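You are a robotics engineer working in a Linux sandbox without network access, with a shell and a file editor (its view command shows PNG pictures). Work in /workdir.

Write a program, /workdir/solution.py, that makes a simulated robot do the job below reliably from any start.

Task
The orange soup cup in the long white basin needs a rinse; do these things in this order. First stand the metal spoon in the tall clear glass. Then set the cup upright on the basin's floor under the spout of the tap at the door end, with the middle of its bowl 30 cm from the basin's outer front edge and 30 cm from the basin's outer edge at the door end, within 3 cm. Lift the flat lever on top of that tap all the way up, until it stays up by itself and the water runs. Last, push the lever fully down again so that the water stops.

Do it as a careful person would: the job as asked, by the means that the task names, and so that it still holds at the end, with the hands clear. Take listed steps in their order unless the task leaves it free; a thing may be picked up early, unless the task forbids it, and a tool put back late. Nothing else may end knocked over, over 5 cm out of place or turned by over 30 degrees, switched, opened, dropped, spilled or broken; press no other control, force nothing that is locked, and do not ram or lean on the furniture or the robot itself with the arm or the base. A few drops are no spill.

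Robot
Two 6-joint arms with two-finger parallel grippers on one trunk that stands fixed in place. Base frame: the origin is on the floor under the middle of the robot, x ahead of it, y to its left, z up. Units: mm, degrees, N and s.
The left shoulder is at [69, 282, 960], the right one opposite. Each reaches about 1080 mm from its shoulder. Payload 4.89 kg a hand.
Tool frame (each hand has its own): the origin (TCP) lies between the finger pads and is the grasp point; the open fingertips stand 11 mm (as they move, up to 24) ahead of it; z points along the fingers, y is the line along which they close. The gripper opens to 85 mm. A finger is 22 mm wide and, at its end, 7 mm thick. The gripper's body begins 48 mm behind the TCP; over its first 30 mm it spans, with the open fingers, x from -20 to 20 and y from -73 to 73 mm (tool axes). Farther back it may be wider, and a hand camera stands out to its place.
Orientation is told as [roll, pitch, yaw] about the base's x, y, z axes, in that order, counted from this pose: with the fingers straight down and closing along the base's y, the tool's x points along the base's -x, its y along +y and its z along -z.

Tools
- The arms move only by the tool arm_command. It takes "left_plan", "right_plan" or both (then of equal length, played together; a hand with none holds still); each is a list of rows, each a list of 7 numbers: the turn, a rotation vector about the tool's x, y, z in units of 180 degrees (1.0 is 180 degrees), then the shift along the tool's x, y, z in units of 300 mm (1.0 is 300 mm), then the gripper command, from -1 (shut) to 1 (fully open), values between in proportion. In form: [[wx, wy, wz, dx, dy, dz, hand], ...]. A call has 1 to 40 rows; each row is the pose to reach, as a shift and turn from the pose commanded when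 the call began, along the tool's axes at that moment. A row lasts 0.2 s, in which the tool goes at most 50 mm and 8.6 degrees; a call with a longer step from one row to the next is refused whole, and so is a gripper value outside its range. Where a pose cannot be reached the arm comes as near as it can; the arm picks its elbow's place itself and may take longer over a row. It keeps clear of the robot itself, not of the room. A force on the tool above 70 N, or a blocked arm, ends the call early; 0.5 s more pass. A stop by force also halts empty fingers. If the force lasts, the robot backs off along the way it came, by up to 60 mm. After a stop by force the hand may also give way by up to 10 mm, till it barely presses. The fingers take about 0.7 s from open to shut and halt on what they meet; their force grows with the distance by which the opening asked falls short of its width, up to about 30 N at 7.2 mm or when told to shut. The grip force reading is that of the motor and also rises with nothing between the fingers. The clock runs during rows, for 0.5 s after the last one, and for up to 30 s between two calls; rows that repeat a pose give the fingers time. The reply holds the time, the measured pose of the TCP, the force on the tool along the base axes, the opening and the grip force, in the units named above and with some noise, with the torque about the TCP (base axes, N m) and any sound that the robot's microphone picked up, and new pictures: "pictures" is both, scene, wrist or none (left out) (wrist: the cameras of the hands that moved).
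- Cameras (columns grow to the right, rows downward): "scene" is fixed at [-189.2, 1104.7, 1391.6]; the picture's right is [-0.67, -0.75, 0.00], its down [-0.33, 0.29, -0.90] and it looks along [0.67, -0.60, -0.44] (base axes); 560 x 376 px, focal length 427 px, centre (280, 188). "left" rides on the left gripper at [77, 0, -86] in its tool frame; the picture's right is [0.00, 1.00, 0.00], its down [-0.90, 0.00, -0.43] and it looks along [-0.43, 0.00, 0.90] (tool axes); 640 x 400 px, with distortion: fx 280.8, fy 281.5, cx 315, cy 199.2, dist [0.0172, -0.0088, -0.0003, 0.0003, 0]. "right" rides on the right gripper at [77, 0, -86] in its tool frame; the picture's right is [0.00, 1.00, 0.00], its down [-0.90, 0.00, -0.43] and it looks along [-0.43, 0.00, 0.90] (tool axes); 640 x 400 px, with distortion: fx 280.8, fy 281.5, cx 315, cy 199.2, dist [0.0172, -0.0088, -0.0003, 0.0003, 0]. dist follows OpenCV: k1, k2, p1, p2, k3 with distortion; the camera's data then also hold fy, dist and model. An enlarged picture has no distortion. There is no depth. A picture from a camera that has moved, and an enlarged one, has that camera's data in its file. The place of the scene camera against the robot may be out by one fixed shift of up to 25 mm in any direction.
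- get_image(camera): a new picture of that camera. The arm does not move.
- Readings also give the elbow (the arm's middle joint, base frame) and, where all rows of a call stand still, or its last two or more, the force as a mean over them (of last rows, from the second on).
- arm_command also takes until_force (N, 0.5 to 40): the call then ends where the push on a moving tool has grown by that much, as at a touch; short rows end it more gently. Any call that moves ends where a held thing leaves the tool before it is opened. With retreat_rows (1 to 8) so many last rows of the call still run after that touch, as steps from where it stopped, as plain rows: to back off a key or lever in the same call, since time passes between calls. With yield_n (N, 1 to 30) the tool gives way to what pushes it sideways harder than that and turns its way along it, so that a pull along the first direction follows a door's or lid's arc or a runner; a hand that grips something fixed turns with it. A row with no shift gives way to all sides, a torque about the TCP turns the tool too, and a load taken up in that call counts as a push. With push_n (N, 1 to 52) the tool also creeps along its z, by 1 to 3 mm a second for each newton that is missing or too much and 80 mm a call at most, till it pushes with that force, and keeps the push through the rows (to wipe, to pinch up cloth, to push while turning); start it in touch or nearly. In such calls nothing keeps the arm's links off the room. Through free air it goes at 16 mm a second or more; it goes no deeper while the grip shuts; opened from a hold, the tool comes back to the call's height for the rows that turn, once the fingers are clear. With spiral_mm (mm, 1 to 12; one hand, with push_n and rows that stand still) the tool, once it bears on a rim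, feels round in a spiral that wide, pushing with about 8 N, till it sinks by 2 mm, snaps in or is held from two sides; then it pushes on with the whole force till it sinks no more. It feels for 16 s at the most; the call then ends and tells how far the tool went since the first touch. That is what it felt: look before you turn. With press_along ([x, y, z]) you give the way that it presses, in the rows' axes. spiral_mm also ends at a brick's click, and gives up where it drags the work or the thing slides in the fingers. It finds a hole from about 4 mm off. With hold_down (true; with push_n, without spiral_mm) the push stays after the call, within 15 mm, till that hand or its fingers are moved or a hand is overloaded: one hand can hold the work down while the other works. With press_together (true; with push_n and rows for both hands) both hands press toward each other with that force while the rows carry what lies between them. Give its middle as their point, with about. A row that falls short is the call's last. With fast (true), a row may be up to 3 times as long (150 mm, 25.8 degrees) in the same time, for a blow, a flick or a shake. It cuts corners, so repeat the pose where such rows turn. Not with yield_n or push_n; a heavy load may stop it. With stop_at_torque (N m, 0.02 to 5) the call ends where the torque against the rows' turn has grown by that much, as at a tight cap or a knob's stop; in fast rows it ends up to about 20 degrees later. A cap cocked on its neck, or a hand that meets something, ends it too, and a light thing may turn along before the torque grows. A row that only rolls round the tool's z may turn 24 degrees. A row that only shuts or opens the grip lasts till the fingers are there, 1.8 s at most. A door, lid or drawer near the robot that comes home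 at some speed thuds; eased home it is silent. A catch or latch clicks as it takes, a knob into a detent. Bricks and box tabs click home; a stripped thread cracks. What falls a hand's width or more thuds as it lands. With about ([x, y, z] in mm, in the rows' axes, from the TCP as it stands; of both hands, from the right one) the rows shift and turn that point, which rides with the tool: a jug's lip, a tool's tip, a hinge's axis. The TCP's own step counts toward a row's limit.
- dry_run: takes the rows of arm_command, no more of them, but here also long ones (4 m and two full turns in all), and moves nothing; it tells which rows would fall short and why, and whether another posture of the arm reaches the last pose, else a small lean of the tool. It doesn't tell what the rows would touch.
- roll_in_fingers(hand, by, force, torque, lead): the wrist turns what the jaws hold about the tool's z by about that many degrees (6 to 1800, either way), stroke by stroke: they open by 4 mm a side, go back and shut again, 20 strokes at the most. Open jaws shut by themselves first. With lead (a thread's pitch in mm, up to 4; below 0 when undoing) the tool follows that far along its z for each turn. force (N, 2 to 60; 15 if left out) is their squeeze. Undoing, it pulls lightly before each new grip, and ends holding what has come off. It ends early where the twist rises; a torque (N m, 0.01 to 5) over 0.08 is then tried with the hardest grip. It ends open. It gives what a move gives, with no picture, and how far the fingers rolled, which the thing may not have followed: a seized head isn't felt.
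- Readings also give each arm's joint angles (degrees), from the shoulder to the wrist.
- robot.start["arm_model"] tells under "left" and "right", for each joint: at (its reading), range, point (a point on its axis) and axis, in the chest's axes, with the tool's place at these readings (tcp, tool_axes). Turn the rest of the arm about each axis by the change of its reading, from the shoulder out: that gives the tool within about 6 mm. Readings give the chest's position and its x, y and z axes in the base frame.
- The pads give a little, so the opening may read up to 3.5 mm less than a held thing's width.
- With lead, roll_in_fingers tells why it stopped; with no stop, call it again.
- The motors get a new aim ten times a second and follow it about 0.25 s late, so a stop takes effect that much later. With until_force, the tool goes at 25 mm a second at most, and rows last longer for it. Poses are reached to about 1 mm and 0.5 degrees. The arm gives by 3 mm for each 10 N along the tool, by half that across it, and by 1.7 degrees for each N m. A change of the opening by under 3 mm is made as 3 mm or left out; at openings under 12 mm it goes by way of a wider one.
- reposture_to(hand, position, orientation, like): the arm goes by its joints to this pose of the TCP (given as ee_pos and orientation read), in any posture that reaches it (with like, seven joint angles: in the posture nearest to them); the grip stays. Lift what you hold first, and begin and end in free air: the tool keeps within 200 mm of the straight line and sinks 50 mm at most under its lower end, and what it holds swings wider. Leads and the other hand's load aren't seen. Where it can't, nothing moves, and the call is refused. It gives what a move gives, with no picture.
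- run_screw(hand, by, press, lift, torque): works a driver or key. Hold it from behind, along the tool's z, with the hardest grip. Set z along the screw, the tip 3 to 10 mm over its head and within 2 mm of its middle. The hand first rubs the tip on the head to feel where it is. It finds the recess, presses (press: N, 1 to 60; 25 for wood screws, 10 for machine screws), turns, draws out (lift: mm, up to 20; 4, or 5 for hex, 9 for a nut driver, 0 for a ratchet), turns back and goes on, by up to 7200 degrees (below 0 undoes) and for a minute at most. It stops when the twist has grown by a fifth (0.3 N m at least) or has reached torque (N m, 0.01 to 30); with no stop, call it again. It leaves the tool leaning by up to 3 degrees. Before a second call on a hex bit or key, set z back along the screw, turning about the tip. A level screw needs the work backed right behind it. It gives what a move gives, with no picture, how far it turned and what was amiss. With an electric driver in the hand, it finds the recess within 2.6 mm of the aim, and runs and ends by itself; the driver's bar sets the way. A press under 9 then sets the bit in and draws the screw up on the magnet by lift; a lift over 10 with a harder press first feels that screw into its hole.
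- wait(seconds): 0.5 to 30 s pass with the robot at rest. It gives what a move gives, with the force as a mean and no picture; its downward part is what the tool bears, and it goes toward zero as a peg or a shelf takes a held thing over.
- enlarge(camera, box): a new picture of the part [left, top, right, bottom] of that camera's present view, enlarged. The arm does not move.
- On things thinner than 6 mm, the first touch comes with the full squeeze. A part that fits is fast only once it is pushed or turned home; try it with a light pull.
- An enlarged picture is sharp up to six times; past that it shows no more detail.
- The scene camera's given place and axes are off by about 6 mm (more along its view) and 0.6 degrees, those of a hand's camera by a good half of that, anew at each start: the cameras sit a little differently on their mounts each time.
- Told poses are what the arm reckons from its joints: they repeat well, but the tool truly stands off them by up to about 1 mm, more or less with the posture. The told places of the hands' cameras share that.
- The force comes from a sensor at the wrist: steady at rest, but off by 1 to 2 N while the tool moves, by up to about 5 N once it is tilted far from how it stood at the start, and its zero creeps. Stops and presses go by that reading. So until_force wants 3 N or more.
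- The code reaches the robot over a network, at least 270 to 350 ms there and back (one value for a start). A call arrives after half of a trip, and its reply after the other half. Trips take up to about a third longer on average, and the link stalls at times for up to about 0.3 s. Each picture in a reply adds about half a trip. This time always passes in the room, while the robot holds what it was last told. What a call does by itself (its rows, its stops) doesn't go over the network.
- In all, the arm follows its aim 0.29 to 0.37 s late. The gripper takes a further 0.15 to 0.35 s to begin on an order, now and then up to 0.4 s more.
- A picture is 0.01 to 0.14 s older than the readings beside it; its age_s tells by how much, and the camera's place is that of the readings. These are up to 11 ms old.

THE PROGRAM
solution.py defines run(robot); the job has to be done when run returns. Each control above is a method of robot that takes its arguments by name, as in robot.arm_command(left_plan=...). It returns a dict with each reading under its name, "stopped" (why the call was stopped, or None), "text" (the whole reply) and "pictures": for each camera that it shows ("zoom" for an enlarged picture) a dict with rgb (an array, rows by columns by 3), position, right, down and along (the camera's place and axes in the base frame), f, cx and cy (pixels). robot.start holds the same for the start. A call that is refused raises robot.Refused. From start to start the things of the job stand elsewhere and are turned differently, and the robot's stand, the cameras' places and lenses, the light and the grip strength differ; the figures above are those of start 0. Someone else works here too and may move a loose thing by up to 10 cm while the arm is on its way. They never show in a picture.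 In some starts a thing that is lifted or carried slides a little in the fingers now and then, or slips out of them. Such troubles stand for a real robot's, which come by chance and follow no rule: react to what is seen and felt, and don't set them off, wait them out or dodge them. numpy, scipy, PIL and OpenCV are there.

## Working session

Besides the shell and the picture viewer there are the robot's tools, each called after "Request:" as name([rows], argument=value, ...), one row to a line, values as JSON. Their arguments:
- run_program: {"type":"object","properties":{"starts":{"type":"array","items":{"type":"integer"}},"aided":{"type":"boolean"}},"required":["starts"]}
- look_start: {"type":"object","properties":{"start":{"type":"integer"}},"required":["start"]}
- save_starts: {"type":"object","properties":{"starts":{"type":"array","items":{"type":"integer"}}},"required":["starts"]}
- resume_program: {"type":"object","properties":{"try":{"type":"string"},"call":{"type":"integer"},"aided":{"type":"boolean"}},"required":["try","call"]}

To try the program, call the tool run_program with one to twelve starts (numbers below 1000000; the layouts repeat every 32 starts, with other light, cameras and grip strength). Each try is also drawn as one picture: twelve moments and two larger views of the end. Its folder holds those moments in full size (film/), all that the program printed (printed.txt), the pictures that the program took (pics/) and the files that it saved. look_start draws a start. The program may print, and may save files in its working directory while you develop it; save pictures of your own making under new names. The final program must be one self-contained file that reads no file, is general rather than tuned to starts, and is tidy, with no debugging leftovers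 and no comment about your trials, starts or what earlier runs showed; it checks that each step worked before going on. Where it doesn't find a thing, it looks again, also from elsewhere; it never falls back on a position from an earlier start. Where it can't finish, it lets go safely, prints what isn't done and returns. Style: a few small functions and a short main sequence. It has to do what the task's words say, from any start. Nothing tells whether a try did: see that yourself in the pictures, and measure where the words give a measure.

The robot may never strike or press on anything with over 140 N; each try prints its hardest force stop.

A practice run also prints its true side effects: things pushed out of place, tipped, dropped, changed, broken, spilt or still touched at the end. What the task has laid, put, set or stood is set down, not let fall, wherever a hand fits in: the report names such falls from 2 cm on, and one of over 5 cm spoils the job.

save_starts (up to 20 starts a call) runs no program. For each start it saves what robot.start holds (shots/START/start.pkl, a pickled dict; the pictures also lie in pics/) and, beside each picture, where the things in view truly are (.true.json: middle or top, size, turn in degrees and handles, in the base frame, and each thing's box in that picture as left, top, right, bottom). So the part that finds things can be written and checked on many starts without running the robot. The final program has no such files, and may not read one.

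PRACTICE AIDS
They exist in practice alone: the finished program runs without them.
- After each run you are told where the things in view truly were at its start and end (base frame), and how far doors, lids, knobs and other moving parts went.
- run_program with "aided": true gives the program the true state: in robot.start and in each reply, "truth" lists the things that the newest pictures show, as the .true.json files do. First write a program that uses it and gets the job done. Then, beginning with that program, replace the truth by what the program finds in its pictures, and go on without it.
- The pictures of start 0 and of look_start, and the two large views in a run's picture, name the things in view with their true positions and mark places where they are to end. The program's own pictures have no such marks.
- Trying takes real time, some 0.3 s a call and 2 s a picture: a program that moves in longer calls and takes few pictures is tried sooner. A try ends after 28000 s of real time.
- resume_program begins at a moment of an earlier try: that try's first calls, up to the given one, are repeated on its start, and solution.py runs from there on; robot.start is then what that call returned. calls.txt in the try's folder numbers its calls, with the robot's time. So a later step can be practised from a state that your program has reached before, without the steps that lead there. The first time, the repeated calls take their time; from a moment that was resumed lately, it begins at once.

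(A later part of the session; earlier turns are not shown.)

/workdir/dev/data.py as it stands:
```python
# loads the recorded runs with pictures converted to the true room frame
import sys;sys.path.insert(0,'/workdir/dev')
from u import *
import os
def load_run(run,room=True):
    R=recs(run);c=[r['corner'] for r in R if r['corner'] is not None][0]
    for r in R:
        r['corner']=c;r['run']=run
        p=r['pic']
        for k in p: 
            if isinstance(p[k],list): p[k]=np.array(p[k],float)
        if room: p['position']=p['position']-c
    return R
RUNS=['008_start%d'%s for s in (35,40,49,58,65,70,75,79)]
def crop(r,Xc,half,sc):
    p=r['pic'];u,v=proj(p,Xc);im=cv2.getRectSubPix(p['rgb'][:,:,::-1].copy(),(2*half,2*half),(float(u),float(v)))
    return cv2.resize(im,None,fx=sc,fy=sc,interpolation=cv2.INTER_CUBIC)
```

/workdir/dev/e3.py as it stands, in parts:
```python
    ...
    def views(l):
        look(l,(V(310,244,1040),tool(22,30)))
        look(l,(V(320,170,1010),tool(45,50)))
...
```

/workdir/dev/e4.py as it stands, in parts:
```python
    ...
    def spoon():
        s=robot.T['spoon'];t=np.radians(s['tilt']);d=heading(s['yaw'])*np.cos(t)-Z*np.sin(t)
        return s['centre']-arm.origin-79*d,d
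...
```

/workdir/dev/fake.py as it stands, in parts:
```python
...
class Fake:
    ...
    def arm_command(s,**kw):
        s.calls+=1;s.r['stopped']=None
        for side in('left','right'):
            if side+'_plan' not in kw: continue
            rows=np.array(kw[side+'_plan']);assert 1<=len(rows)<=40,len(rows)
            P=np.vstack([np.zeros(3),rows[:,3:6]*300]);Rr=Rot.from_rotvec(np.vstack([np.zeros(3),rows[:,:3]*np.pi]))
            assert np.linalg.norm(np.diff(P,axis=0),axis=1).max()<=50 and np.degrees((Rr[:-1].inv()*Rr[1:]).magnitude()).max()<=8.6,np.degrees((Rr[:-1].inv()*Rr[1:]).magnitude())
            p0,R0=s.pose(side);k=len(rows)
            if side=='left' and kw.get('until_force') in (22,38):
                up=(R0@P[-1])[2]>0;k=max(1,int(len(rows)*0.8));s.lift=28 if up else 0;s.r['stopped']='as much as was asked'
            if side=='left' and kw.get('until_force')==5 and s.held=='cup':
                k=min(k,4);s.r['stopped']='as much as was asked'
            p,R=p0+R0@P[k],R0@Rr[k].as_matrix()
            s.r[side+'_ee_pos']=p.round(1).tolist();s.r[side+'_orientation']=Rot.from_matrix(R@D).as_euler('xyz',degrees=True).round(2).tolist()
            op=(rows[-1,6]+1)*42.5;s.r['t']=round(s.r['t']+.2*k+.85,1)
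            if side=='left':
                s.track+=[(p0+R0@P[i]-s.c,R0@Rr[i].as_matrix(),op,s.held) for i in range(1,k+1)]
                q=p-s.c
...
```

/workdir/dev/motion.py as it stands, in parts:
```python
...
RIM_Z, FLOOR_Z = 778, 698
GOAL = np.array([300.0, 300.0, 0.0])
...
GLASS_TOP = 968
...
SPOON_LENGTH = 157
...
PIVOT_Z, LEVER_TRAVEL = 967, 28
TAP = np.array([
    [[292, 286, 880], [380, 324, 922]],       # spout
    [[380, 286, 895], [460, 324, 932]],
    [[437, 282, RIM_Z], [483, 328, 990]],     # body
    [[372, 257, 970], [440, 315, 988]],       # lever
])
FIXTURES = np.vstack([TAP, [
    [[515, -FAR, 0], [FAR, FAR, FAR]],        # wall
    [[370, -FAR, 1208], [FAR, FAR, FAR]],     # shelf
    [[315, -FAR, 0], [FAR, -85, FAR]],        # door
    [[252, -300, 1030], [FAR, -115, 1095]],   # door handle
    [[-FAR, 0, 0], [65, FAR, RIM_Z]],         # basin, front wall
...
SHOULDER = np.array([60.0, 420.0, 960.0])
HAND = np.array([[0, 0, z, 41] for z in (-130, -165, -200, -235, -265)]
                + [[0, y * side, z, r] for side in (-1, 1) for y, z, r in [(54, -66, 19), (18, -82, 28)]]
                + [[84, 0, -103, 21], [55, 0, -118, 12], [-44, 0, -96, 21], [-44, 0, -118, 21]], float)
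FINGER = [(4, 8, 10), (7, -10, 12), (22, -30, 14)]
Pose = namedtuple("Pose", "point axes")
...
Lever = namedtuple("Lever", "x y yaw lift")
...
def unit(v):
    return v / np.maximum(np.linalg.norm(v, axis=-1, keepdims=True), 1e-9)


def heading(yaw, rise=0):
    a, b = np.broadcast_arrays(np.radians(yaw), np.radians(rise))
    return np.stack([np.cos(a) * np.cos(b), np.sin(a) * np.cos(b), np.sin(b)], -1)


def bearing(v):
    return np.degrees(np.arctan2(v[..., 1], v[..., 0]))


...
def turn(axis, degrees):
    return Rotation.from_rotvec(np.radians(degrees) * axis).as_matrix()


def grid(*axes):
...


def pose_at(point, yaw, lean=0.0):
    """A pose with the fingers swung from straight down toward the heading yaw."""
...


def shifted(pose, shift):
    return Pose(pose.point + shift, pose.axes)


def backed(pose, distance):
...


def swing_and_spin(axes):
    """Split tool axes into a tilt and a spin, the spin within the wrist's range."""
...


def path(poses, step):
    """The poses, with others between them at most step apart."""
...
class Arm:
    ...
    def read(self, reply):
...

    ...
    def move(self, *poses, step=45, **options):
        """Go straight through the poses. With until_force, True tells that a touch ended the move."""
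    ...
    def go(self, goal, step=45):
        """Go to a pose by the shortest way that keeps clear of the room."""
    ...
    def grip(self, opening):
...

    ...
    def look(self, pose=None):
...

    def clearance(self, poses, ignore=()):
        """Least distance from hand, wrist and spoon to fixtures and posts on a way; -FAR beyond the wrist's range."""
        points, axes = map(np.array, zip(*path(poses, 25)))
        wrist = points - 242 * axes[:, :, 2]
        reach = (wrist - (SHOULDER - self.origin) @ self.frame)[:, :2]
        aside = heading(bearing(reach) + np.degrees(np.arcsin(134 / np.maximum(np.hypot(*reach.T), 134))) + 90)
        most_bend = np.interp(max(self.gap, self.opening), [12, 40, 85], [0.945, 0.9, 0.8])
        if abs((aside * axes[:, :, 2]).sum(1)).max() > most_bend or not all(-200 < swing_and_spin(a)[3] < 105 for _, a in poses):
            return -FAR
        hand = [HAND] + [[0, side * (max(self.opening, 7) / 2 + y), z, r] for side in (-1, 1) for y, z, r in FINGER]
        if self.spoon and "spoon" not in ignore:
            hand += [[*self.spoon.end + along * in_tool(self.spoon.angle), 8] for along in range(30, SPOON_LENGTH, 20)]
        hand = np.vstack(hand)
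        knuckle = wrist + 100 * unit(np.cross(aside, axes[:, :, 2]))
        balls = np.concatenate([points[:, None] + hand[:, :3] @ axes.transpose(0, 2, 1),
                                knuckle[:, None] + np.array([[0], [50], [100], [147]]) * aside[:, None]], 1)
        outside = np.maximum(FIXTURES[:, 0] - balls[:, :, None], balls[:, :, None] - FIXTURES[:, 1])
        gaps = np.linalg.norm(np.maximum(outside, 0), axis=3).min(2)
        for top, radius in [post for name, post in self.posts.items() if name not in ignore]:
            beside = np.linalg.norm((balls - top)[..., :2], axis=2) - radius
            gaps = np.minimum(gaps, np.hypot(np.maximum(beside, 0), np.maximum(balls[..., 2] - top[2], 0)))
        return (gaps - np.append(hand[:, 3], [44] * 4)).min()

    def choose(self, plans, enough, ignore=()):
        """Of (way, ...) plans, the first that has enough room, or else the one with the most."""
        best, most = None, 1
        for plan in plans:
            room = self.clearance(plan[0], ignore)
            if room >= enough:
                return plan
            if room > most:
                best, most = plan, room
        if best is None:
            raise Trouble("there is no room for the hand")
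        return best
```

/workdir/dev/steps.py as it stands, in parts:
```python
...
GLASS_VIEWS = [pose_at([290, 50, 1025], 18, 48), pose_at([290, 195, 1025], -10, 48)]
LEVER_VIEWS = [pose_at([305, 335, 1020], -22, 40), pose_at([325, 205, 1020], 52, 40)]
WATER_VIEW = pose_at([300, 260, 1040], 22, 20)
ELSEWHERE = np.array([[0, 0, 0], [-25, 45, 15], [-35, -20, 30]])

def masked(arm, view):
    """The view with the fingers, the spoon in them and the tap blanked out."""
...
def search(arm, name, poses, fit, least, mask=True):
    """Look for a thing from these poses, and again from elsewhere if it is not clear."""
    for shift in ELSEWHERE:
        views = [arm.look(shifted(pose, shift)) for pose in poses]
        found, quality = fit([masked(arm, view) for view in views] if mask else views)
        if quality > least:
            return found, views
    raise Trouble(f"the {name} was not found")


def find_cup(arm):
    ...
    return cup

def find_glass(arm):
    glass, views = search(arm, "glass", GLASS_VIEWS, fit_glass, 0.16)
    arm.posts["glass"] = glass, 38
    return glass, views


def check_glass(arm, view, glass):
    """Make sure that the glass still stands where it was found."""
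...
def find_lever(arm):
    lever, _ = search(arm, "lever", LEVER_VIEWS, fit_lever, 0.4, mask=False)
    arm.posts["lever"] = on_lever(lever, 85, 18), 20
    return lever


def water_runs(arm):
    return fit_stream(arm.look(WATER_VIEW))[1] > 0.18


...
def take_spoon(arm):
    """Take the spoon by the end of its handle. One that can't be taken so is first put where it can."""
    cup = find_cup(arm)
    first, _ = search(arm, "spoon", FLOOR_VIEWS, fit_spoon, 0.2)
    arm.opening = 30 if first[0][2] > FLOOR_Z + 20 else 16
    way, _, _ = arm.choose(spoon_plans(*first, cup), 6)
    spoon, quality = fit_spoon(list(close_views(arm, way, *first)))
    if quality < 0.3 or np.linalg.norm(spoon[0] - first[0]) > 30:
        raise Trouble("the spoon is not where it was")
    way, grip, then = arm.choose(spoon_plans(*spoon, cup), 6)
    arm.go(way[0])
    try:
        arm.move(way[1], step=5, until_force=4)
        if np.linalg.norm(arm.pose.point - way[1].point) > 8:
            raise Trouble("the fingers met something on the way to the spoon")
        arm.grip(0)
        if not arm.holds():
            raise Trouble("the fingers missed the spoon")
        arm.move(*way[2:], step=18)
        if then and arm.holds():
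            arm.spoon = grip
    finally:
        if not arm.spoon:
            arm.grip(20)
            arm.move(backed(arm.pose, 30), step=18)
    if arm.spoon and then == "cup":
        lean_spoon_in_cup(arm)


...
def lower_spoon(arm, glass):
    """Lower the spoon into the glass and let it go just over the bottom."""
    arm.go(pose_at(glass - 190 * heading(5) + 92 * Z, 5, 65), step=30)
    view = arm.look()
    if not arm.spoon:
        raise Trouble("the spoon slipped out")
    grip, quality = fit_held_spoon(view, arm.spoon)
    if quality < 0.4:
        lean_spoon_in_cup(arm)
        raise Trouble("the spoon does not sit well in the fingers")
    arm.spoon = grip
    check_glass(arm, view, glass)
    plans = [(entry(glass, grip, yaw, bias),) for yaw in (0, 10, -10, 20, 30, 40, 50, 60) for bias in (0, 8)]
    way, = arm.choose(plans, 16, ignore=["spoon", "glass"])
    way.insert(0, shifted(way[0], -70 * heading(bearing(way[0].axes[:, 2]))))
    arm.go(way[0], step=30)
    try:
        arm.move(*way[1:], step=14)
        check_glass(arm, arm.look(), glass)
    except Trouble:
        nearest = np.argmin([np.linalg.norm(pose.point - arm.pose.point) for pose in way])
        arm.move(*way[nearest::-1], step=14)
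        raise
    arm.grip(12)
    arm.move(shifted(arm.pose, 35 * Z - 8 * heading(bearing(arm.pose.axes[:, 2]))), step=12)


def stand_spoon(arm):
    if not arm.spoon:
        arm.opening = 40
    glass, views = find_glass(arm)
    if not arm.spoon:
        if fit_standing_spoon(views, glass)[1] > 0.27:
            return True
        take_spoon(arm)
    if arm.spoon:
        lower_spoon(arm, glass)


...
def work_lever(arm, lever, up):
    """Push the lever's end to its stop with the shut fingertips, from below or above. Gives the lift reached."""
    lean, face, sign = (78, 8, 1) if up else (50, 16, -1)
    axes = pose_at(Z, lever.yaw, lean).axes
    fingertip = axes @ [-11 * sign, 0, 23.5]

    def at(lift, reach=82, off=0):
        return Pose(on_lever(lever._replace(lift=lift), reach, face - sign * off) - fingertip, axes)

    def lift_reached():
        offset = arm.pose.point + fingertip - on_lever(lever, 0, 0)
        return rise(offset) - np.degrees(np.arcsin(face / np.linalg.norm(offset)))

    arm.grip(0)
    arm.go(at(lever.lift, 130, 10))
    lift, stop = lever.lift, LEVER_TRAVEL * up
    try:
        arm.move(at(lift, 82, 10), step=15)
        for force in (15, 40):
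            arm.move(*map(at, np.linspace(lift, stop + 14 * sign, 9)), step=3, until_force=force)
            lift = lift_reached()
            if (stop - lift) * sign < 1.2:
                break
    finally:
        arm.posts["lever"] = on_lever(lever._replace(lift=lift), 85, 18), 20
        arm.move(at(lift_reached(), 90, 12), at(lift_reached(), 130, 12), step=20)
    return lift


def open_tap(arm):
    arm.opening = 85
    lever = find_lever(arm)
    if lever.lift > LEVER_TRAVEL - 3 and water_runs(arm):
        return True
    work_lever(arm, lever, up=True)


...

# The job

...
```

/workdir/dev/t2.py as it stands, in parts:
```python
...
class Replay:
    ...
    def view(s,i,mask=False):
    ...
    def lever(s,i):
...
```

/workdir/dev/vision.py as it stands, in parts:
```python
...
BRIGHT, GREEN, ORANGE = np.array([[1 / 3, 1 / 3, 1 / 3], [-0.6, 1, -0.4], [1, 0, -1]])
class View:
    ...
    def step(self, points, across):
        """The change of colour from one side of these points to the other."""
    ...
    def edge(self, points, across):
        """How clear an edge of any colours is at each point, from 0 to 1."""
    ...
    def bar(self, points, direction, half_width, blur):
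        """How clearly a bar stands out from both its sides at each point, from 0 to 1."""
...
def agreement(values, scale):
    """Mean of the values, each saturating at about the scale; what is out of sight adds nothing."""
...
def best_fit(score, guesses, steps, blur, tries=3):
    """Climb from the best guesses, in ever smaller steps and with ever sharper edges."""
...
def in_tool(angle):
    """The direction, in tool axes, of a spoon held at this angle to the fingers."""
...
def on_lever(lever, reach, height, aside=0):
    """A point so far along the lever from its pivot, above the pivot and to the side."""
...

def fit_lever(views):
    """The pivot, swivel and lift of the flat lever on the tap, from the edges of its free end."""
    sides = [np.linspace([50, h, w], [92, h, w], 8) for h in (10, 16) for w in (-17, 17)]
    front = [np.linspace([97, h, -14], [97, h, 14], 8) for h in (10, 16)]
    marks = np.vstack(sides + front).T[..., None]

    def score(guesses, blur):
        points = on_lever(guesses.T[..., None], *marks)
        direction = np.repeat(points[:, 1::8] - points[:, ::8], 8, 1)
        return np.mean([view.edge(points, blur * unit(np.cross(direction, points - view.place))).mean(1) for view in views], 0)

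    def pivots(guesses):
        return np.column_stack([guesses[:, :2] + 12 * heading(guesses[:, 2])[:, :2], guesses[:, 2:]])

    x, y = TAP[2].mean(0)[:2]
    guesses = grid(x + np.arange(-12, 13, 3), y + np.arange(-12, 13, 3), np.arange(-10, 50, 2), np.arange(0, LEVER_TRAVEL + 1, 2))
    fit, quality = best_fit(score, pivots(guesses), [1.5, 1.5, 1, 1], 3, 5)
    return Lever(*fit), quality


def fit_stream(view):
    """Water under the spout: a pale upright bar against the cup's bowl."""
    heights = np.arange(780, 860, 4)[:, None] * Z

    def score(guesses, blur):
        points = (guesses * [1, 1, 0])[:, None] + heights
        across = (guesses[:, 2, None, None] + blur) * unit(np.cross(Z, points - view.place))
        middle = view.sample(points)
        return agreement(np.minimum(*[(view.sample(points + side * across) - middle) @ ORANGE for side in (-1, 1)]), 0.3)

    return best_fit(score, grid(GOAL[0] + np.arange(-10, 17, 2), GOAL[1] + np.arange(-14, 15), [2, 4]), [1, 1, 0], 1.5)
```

View /tmp/m.png

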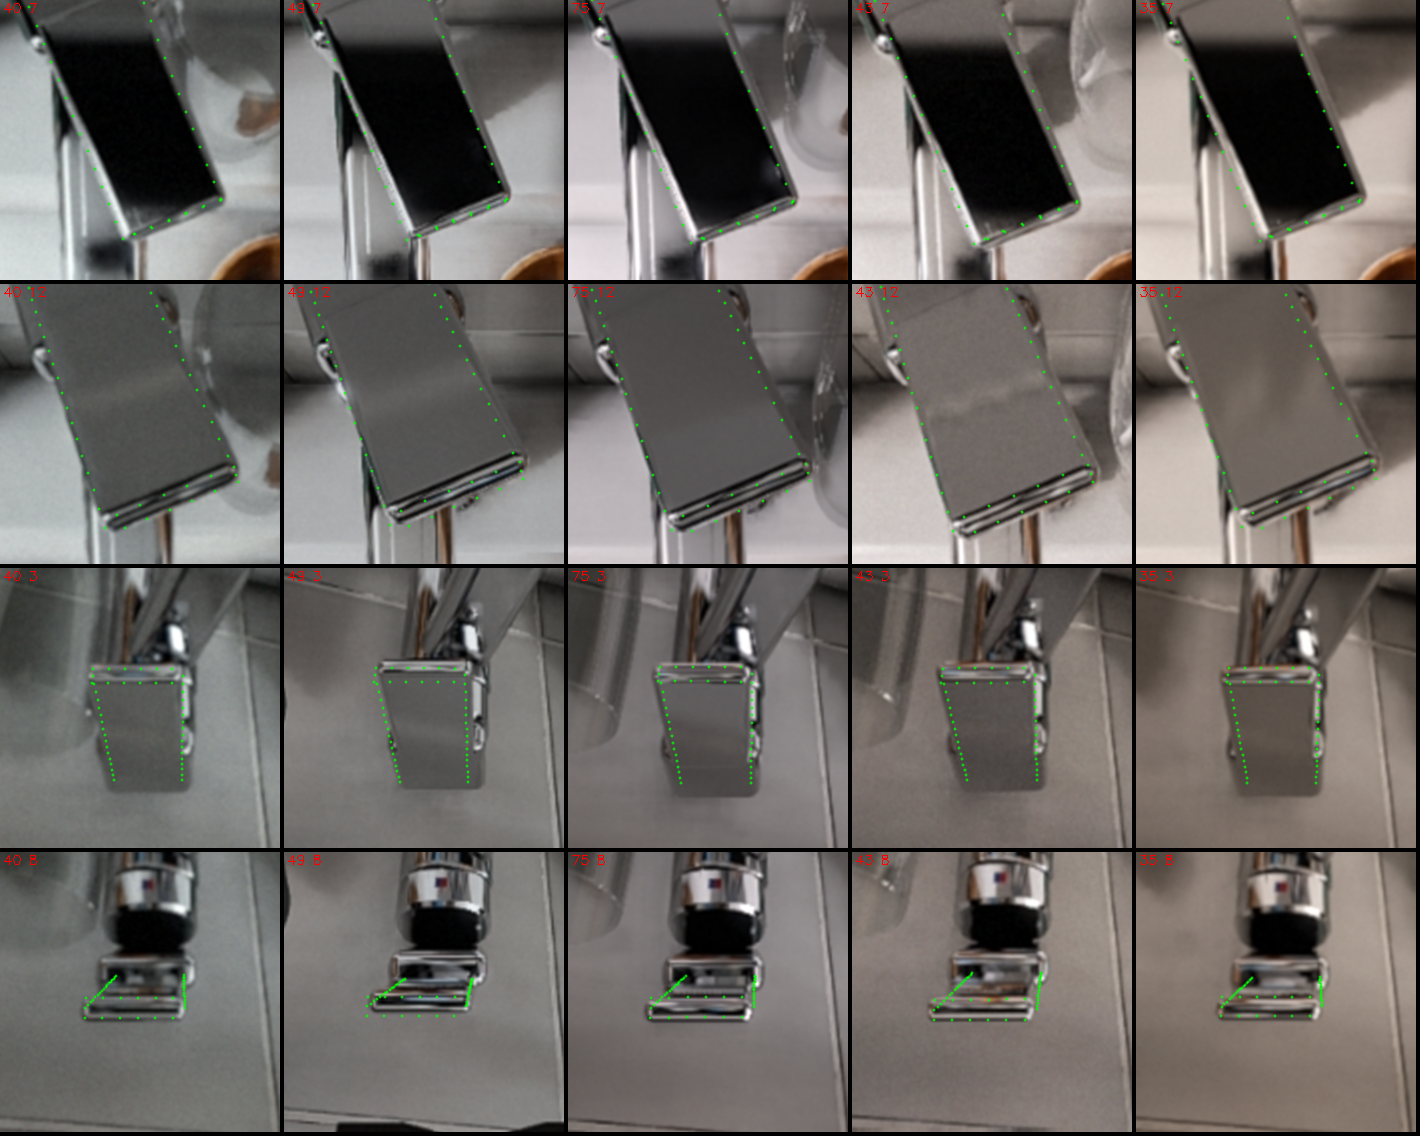

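```bash
cd /workdir && cat > /tmp/lv.py <<'EOF'
exec(open('dev/t2.py').read())
def fit_lever2(views,R=97,W=17,pen=0.006,blur0=3,signed=0.0):
    edges=[([R,h,2-W],[R,h,W-2]) for h in (8,14)]+[([50,14,w],[R-3,14,w]) for w in(-W,W)]
    marks=np.vstack([np.linspace(a,b,8) for a,b in edges]).T[...,None]
    axis=TAP[2].mean(0)[:2]
    def pivots(g): return np.column_stack([axis+g[:,:2]+12*heading(g[:,2])[:,:2],g[:,2:]])
    def score(g,blur):
        points=on_lever(pivots(g).T[...,None],*marks)
        direction=np.repeat(points[:,1::8]-points[:,::8],8,1)
        s=np.mean([v.edge(points,blur*unit(np.cross(direction,points-v.place))).mean(1) for v in views],0)-pen*np.hypot(*g.T[:2])
        return s
    fit,q=best_fit(score,grid([-4,0,4],[-4,0,4],np.arange(-20,51,1.5),np.arange(-1,LEVER_TRAVEL+2,1.5)),[1.5,1.5,1,1],blur0,5)
    return Lever(*pivots(fit[None])[0]),q
def fit_lever3(views,R=98,W=18,pen=0.004,blur0=3,sc=0.5):
    """top view signed, front view bar"""
    side=np.linspace(50,R-3,8);fr=np.linspace(2-W,W-2,8);o=np.ones(8)
    marks=np.hstack([[side,11*o,W*o],[side,11*o,-W*o],[R*o,11*o,fr]])[...,None]
    out=np.repeat([[0,0,1],[0,0,-1],[1,0,0]],8,0).T[...,None]
    axis=TAP[2].mean(0)[:2]
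    def pivots(g): return np.column_stack([axis+g[:,:2]+12*heading(g[:,2])[:,:2],g[:,2:]])
    def score(g,blur):
        L=pivots(g).T[...,None];points=on_lever(L,*marks);across=on_lever(L,*(marks+blur*out))-points
        top=agreement(views[1].step(points,across)@BRIGHT,sc)
        front=views[0].bar(points[:,16:],points[:,17:18]-points[:,16:17],3,blur*.5).mean(1)
        return (top+front)/2-pen*np.hypot(*g.T[:2])
    fit,q=best_fit(score,grid([-4,0,4],[-4,0,4],np.arange(-20,51,1.5),np.arange(-1,LEVER_TRAVEL+2,1.5)),[1.5,1.5,1,1],blur0,5)
    return Lever(*pivots(fit[None])[0]),q
sets=[]
for s in 40,49,75,43,35:
    r=Replay(f'015_start{s}')
    for I in (3,7),(8,12): sets.append((s,I,[r.view(i) for i in I],r.lever(I[1])))
import time
for f,kw in (fit_lever2,dict()),(fit_lever2,dict(R=96.5,W=16.5)),(fit_lever3,dict()),(fit_lever3,dict(R=97,W=17)),(fit_lever3,dict(R=97,W=17,pen=0.008)):
    print(f.__name__,kw);E=[];t0=time.time()
    for s,I,V,t in sets:
        l,q=f(V,**kw);e=(on_lever(l,82,11)-on_lever(t,82,11))@turn(Z,22);E.append([*e,l.yaw-t.yaw,l.lift-t.lift,q])
        if not kw: print('  ',s,I,np.array(E[-1]),t.lift)
    E=np.array(E);print(E.mean(0),E.std(0),abs(E).max(0),E[:,-1].min(),(time.time()-t0)/10)
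EOF
python /tmp/lv.py
```

```text
fit_lever2 {}
   40 (3, 7) [-2.11 -0.44 -0.11  0.83 -0.08  0.71] -0.0
   40 (8, 12) [ 0.21 -1.03 -0.92  1.98 -0.78  0.64] 28.0
   49 (3, 7) [ 2.96  0.38 -5.49  2.52 -3.82  0.72] -0.0
   49 (8, 12) [ 1.49 -0.54 -0.94  0.02 -0.8   0.66] 28.0
   75 (3, 7) [ 2.42 -0.78 -3.12 -2.03 -2.18  0.69] -0.0
   75 (8, 12) [ 0.5  -0.14 -0.19 -1.46 -0.16  0.63] 28.0
   43 (3, 7) [ 1.21 -1.36 -2.14 -0.29 -1.49  0.76] -0.0
   43 (8, 12) [-1.11 -0.94 -0.12 -0.08 -0.1   0.61] 28.0
   35 (3, 7) [ 3.07 -2.73 -2.34 -0.13 -1.63  0.73] -0.0
   35 (8, 12) [ 0.33 -0.56  0.34 -3.42  0.29  0.61] 28.0
[ 0.9  -0.82 -1.5  -0.21 -1.08  0.68] [1.61 0.79 1.71 1.69 1.18 0.05] [3.07 2.73 5.49 3.42 3.82 0.76] 0.6099808273911009 0.19676976203918456
fit_lever2 {'R': 96.5, 'W': 16.5}
[ 0.51 -0.77 -2.13  0.87 -1.58  0.66] [1.73 0.87 2.24 1.13 1.71 0.06] [3.   2.58 6.15 2.2  5.08 0.74] 0.5474679628704844 0.20238175392150878
fit_lever3 {}
   40 (3, 7) [ 3.22 -2.97 -2.34 -1.23 -1.63  0.53] -0.0
   40 (8, 12) [-0.6  -0.   -0.72 -0.24 -0.61  0.58] 28.0
   49 (3, 7) [-0.21  0.32 -3.33  4.24 -2.32  0.45] -0.0
   49 (8, 12) [-3.71  2.22  0.25  6.38  0.21  0.34] 28.0
   75 (3, 7) [ 4.24 -2.91 -3.7  -1.33 -2.58  0.47] -0.0
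   75 (8, 12) [ 0.05 -0.35 -1.06 -1.58 -0.9   0.57] 28.0
   43 (3, 7) [ 2.15 -2.22 -2.11 -0.46 -1.48  0.49] -0.0
   43 (8, 12) [-1.99 -0.43 -0.06 -1.53 -0.05  0.53] 28.0
   35 (3, 7) [ 3.69 -3.76 -1.17 -1.33 -0.82  0.5 ] -0.0
   35 (8, 12) [-0.6  -1.53  1.06  0.7   0.91  0.45] 28.0
[ 0.63 -1.16 -1.32  0.36 -0.92  0.49] [2.47 1.75 1.47 2.61 1.05 0.07] [4.24 3.76 3.7  6.38 2.58 0.58] 0.34456238297772845 0.11768696308135987
fit_lever3 {'R': 97, 'W': 17}
[ 0.13 -0.45 -1.38 -0.36 -0.98  0.52] [2.18 1.7  1.82 3.36 1.28 0.07] [3.19 3.   5.56 9.12 3.87 0.64] 0.41720422364759757 0.11741447448730469
fit_lever3 {'R': 97, 'W': 17, 'pen': 0.008}
[ 0.24 -0.48 -1.83 -0.76 -1.34  0.5 ] [1.95 1.81 2.17 3.25 1.65 0.08] [2.99 3.11 5.56 9.11 4.42 0.63] 0.3666840928761551 0.11463117599487305
```

```bash
cd /workdir && python - <<'EOF'
m=open('dev/motion.py').read()
a=m.index("    def clearance");b=m.index("    def choose")
m=m[:a]+'''    def clearance(self, poses, ignore=()):
        """Least distance on a way from hand, wrist and spoon to fixtures and posts, or to the wrist's own limits."""
        points, axes = map(np.array, zip(*path(poses, 25)))
        wrist = points - 242 * axes[:, :, 2]
        reach = (wrist - (SHOULDER - self.origin) @ self.frame)[:, :2]
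        aside = heading(bearing(reach) + np.degrees(np.arcsin(134 / np.maximum(np.hypot(*reach.T), 134))) + 90)
        bend_left = np.interp(self.opening, [12, 40, 85], [0.955, 0.91, 0.81]) - abs((aside * axes[:, :, 2]).sum(1)).max()
        spin_left = 158 - max(abs(swing_and_spin(pose.axes)[3] + 48) for pose in poses)
        hand = [HAND] + [[0, side * (max(self.opening, 7) / 2 + y), z, r] for side in (-1, 1) for y, z, r in FINGER]
        if self.spoon and "spoon" not in ignore:
            hand += [[*self.spoon.end + along * in_tool(self.spoon.angle), 8] for along in range(30, SPOON_LENGTH, 20)]
        hand = np.vstack(hand)
        knuckle = wrist + 100 * unit(np.cross(aside, axes[:, :, 2]))
        balls = np.concatenate([points[:, None] + hand[:, :3] @ axes.transpose(0, 2, 1),
                                knuckle[:, None] + np.array([[0], [50], [100], [147]]) * aside[:, None]], 1)
        outside = np.maximum(FIXTURES[:, 0] - balls[:, :, None], balls[:, :, None] - FIXTURES[:, 1])
        gaps = np.linalg.norm(np.maximum(outside, 0), axis=3).min(2)
        for top, radius in [post for name, post in self.posts.items() if name not in ignore]:
            beside = np.linalg.norm((balls - top)[..., :2], axis=2) - radius
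            gaps = np.minimum(gaps, np.hypot(np.maximum(beside, 0), np.maximum(balls[..., 2] - top[2], 0)))
        return min((gaps - np.append(hand[:, 3], [44] * 4)).min(), 1000 * bend_left, 3 * spin_left)

'''+m[b:]
open('dev/motion.py','w').write(m)

v=open('dev/vision.py').read()
a=v.index("def fit_lever");b=v.index("def fit_stream")
v=v[:a]+'''def fit_lever(views):
    """The pivot, swivel and lift of the flat lever on the tap, from the edges of its free end."""
    edges = [([97, h, -15], [97, h, 15]) for h in (8, 14)] + [([50, 14, w], [94, 14, w]) for w in (-17, 17)]
    marks = np.vstack([np.linspace(a, b, 8) for a, b in edges]).T[..., None]

    def levers(guesses):
        x, y, yaw, lift = guesses.T
        pivot = TAP[2].mean(0) + 12 * heading(yaw)
        return np.array([pivot[..., 0] + x, pivot[..., 1] + y, yaw, np.clip(lift, 0, LEVER_TRAVEL)])

    def score(guesses, blur):
        points = on_lever(levers(guesses)[..., None], *marks)
        direction = np.repeat(points[:, 1::8] - points[:, ::8], 8, 1)
        edges = [view.edge(points, blur * unit(np.cross(direction, points - view.place))) for view in views]
        return np.mean(edges, (0, 2)) - 0.006 * np.hypot(*guesses.T[:2])

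    guesses = grid([-4, 0, 4], [-4, 0, 4], np.arange(-45, 46, 1.5), np.linspace(0, LEVER_TRAVEL, 20))
    fit, quality = best_fit(score, guesses, [1.5, 1.5, 1, 1], 3, 5)
    return Lever(*levers(fit)), quality


'''+v[b:]
open('dev/vision.py','w').write(v)

s=open('dev/steps.py').read()
s=s.replace('''LEVER_VIEWS = [pose_at([305, 335, 1020], -22, 40), pose_at([325, 205, 1020], 52, 40)]
WATER_VIEW = pose_at([300, 260, 1040], 22, 20)
''','''TAP_VIEWS = [pose_at([300, 260, 1040], 22, 20), pose_at([330, 270, 1050], -180, -22)]
''')
s=s.replace('''        views = [arm.look(shifted(pose, shift)) for pose in poses]
        found, quality = fit([masked(arm, view) for view in views] if mask else views)
''','''        views = []
        for pose in poses:
            arm.go(shifted(pose, shift))
            if arm.opening < 85 and not arm.spoon:
                arm.grip(85)
            views.append(masked(arm, arm.look()) if mask else arm.look())
        found, quality = fit(views)
''')
s=s.replace('search(arm, "lever", LEVER_VIEWS, fit_lever, 0.4, mask=False)','search(arm, "lever", TAP_VIEWS, fit_lever, 0.5, mask=False)')
s=s.replace('arm.look(WATER_VIEW)','arm.look(TAP_VIEWS[0])')
s=s.replace('''    arm.opening = 30 if first[0][2] > FLOOR_Z + 20 else 16
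''','''    arm.grip(30 if first[0][2] > FLOOR_Z + 20 else 16)
''')
s=s.replace('''    if not arm.spoon:
        arm.opening = 40
    glass, views''','''    glass, views''')
s=s.replace('''    arm.opening = 40
    cup = find_cup(arm)
    if np.linalg.norm((cup - GOAL)[:2]) < 12:
        return True
''','''    cup = find_cup(arm)
    if np.linalg.norm((cup - GOAL)[:2]) < 14:
        return True
    arm.grip(40)
''')
s=s.replace("    arm.go(pose_at(glass - 190 * heading(5) + 92 * Z, 5, 65), step=30)\n","    arm.go(pose_at([glass[0] - 190, np.clip(glass[1] - 15, 110, 200), GLASS_TOP + 92], 5, 65), step=30)\n")
s=s.replace('''        arm.move(*way[1:], step=14)
        check_glass(arm, arm.look(), glass)
''','''        for part in way[1:2], way[2:]:
            arm.move(*part, step=14)
            check_glass(arm, arm.look(), glass)
''')
s=s.replace("if (stop - lift) * sign < 1.2:","if (stop - lift) * sign < 1.5:")
a=s.index("def open_tap");b=s.index("# The job")
s=s[:a]+'''def clear_of_glass(arm, lever):
    """Where the corner of the lever's foot would come down on the glass's rim, first ease the lever aside."""
    glass, radius = arm.posts["glass"]
    if np.linalg.norm(on_lever(lever._replace(lift=0), 35, 0, -23) - glass) > radius + 6:
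        return lever
    axes = pose_at(Z, lever.yaw, 50).axes
    way = [backed(Pose(on_lever(lever, reach, 11, aside), axes), 14) for reach, aside in [(125, -40), (85, -40), (85, -23)]]
    arm.grip(0)
    arm.go(way[0])
    arm.move(*way[1:], step=5, until_force=10)
    arm.move(*way[1::-1], step=15)
    return find_lever(arm)


def open_tap(arm):
    return work_lever(arm, find_lever(arm), up=True) > LEVER_TRAVEL - 3 and water_runs(arm)


def shut_tap(arm):
    return work_lever(arm, clear_of_glass(arm, find_lever(arm)), up=False) < 2.2 and not water_runs(arm)


'''+s[b:]
open('dev/steps.py','w').write(s)
EOF
python - <<'EOF'
exec(open('/workdir/dev/t2.py').read())
for s in 40,49,75,43,35:
    r=Replay(f'015_start{s}')
    for I in (3,7),(8,12):
        l,q=fit_lever([r.view(i) for i in I]);t=r.lever(I[1]);print(s,(on_lever(l,82,11)-on_lever(t,82,11))@turn(Z,22),np.array(l)-t,round(q,2))
for s,I in (40,(29,34)),(75,(29,)),(35,(29,)),(49,(29,)),(79,(29,)):
    r=Replay(f'009_start{s}');print(s,[(fit_stream(r.view(i)),r.lever(i).lift) for i in I])
EOF
sed -i 's/(22,38)/(15,40)/; s/k=max(1,int(len(rows)\*0.8))/k=max(1,int(len(rows)*0.68))/' dev/fake.py; python dev/fake.py 0 3 8 11 17 21 27 9
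```

```text
40 [-2.19 -0.47  0.  ] [-2.36 -0.02  0.93  0.  ] 0.71
40 [ 0.17 -1.05 -0.89] [ 0.17  1.61  2.09 -0.75] 0.64
49 [1.85 1.48 0.  ] [0.43 3.88 1.37 0.  ] 0.57
49 [ 1.19 -1.7  -0.75] [-0.68  5.39  5.88 -0.64] 0.6
75 [-1.73 -0.81  0.94] [-2.25  0.51  1.49  0.65] 0.67
75 [ 0.05 -0.26  0.  ] [ 1.04 -2.47 -2.06  0.  ] 0.62
43 [-3.24 -0.43  0.  ] [-1.49 -5.2  -2.68  0.  ] 0.71
43 [-0.94 -0.53 -0.93] [ 0.92 -3.11 -2.28 -0.79] 0.58
35 [-1.49 -2.3   0.  ] [ 0.29 -4.78 -1.56  0.  ] 0.73
35 [-0.   -0.05 -0.35] [ 2.42 -5.92 -5.39 -0.3 ] 0.59
40 [((array([303.63, 302.72,   4.  ]), np.float64(0.40288698239011056)), 28.0), ((array([311.37, 309.  ,   4.  ]), np.float64(0.3942984319758383)), 3.4)]
75 [((array([305.41, 306.55,   2.  ]), np.float64(-0.012724295325481338)), -0.0)]
35 [((array([291.31, 315.05,   4.  ]), np.float64(0.09705593087165972)), 0.0)]
49 [((array([302.34, 305.35,   4.  ]), np.float64(-0.002471963316617931)), -0.0)]
79 [((array([294.95, 309.06,   2.  ]), np.float64(-0.011849015239782993)), -0.0)]
0 [ 230. -170.] [482.  94.] 158.8 64 26 0.5 ['Done: the spoon stands in the glass, the cup is ri'] ['spoon let go end [487.  94. 968.] tip [487.  94. 811.] rel glass [   5.    0. -157.] ori [  0. -45.   0.]'] [300. 300. 772.]
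3 [ 230. -220.] [482.  39.] 159.0 64 26 0.5 ['Done: the spoon stands in the glass, the cup is ri'] ['spoon let go end [487.  39. 968.] tip [487.  39. 811.] rel glass [   5.    0. -157.] ori [  0. -45.   0.]'] [300. 300. 772.]
8 [ 180. -170.] [455. 239.] 186.5 74 28 0.6 ['Done: the spoon stands in the glass, the cup is ri'] ['spoon let go end [458. 243. 968.] tip [458. 243. 811.] rel glass [   3.    4. -157.] ori [  0. -45.  50.]'] [300. 300. 772.]
11 [ 180. -170.] [456. 220.] 160.5 65 26 0.5 ['Done: the spoon stands in the glass, the cup is ri'] ['spoon let go end [460. 223. 968.] tip [460. 223. 811.] rel glass [   4.    3. -157.] ori [  0. -45.  40.]'] [300. 300. 772.]
17 [ 230. -220.] [448.  35.] 158.5 64 26 0.5 ['Done: the spoon stands in the glass, the cup is ri'] ['spoon let go end [453.  35. 968.] tip [453.  35. 811.] rel glass [   5.    0. -157.] ori [  0. -45.   0.]'] [300. 300. 772.]
21 [ 230. -170.] [470. 222.] 160.5 65 26 0.5 ['Done: the spoon stands in the glass, the cup is ri'] ['spoon let go end [474. 225. 968.] tip [474. 225. 811.] rel glass [   4.    3. -157.] ori [  0. -45.  40.]'] [300. 300. 772.]
27 [ 230. -220.] [479.  45.] 159.0 64 26 0.5 ['Done: the spoon stands in the glass, the cup is ri'] ['spoon let go end [484.  45. 968.] tip [484.  45. 811.] rel glass [   5.    0. -157.] ori [  0. -45.   0.]'] [300. 300. 772.]
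9 [ 230. -170.] [478. 201.] 158.8 64 26 0.5 ['Done: the spoon stands in the glass, the cup is ri'] ['spoon let go end [483. 203. 968.] tip [483. 203. 811.] rel glass [   5.    2. -157.] ori [ -0. -45.  20.]'] [300. 300. 772.]
```

```bash
cd /workdir && cat dev/motion.py dev/vision.py dev/steps.py dev/rec.py > solution.py; cat > dev/sumrun.py <<'EOF'
import sys,glob,re
for d in sorted(glob.glob(f'/workdir/runs/{sys.argv[1]}_start*')):
    L=open(d+'/log.txt').read().split('\n')
    print(d.split('/')[-1],[l.strip()[:110] for l in L if l and (not l.startswith('  ') or 'glass' in l or 'left the tool' in l or 'thud' in l or 'reach' in l or 'sound' in l)])
EOF
```

```text
(no output)
```

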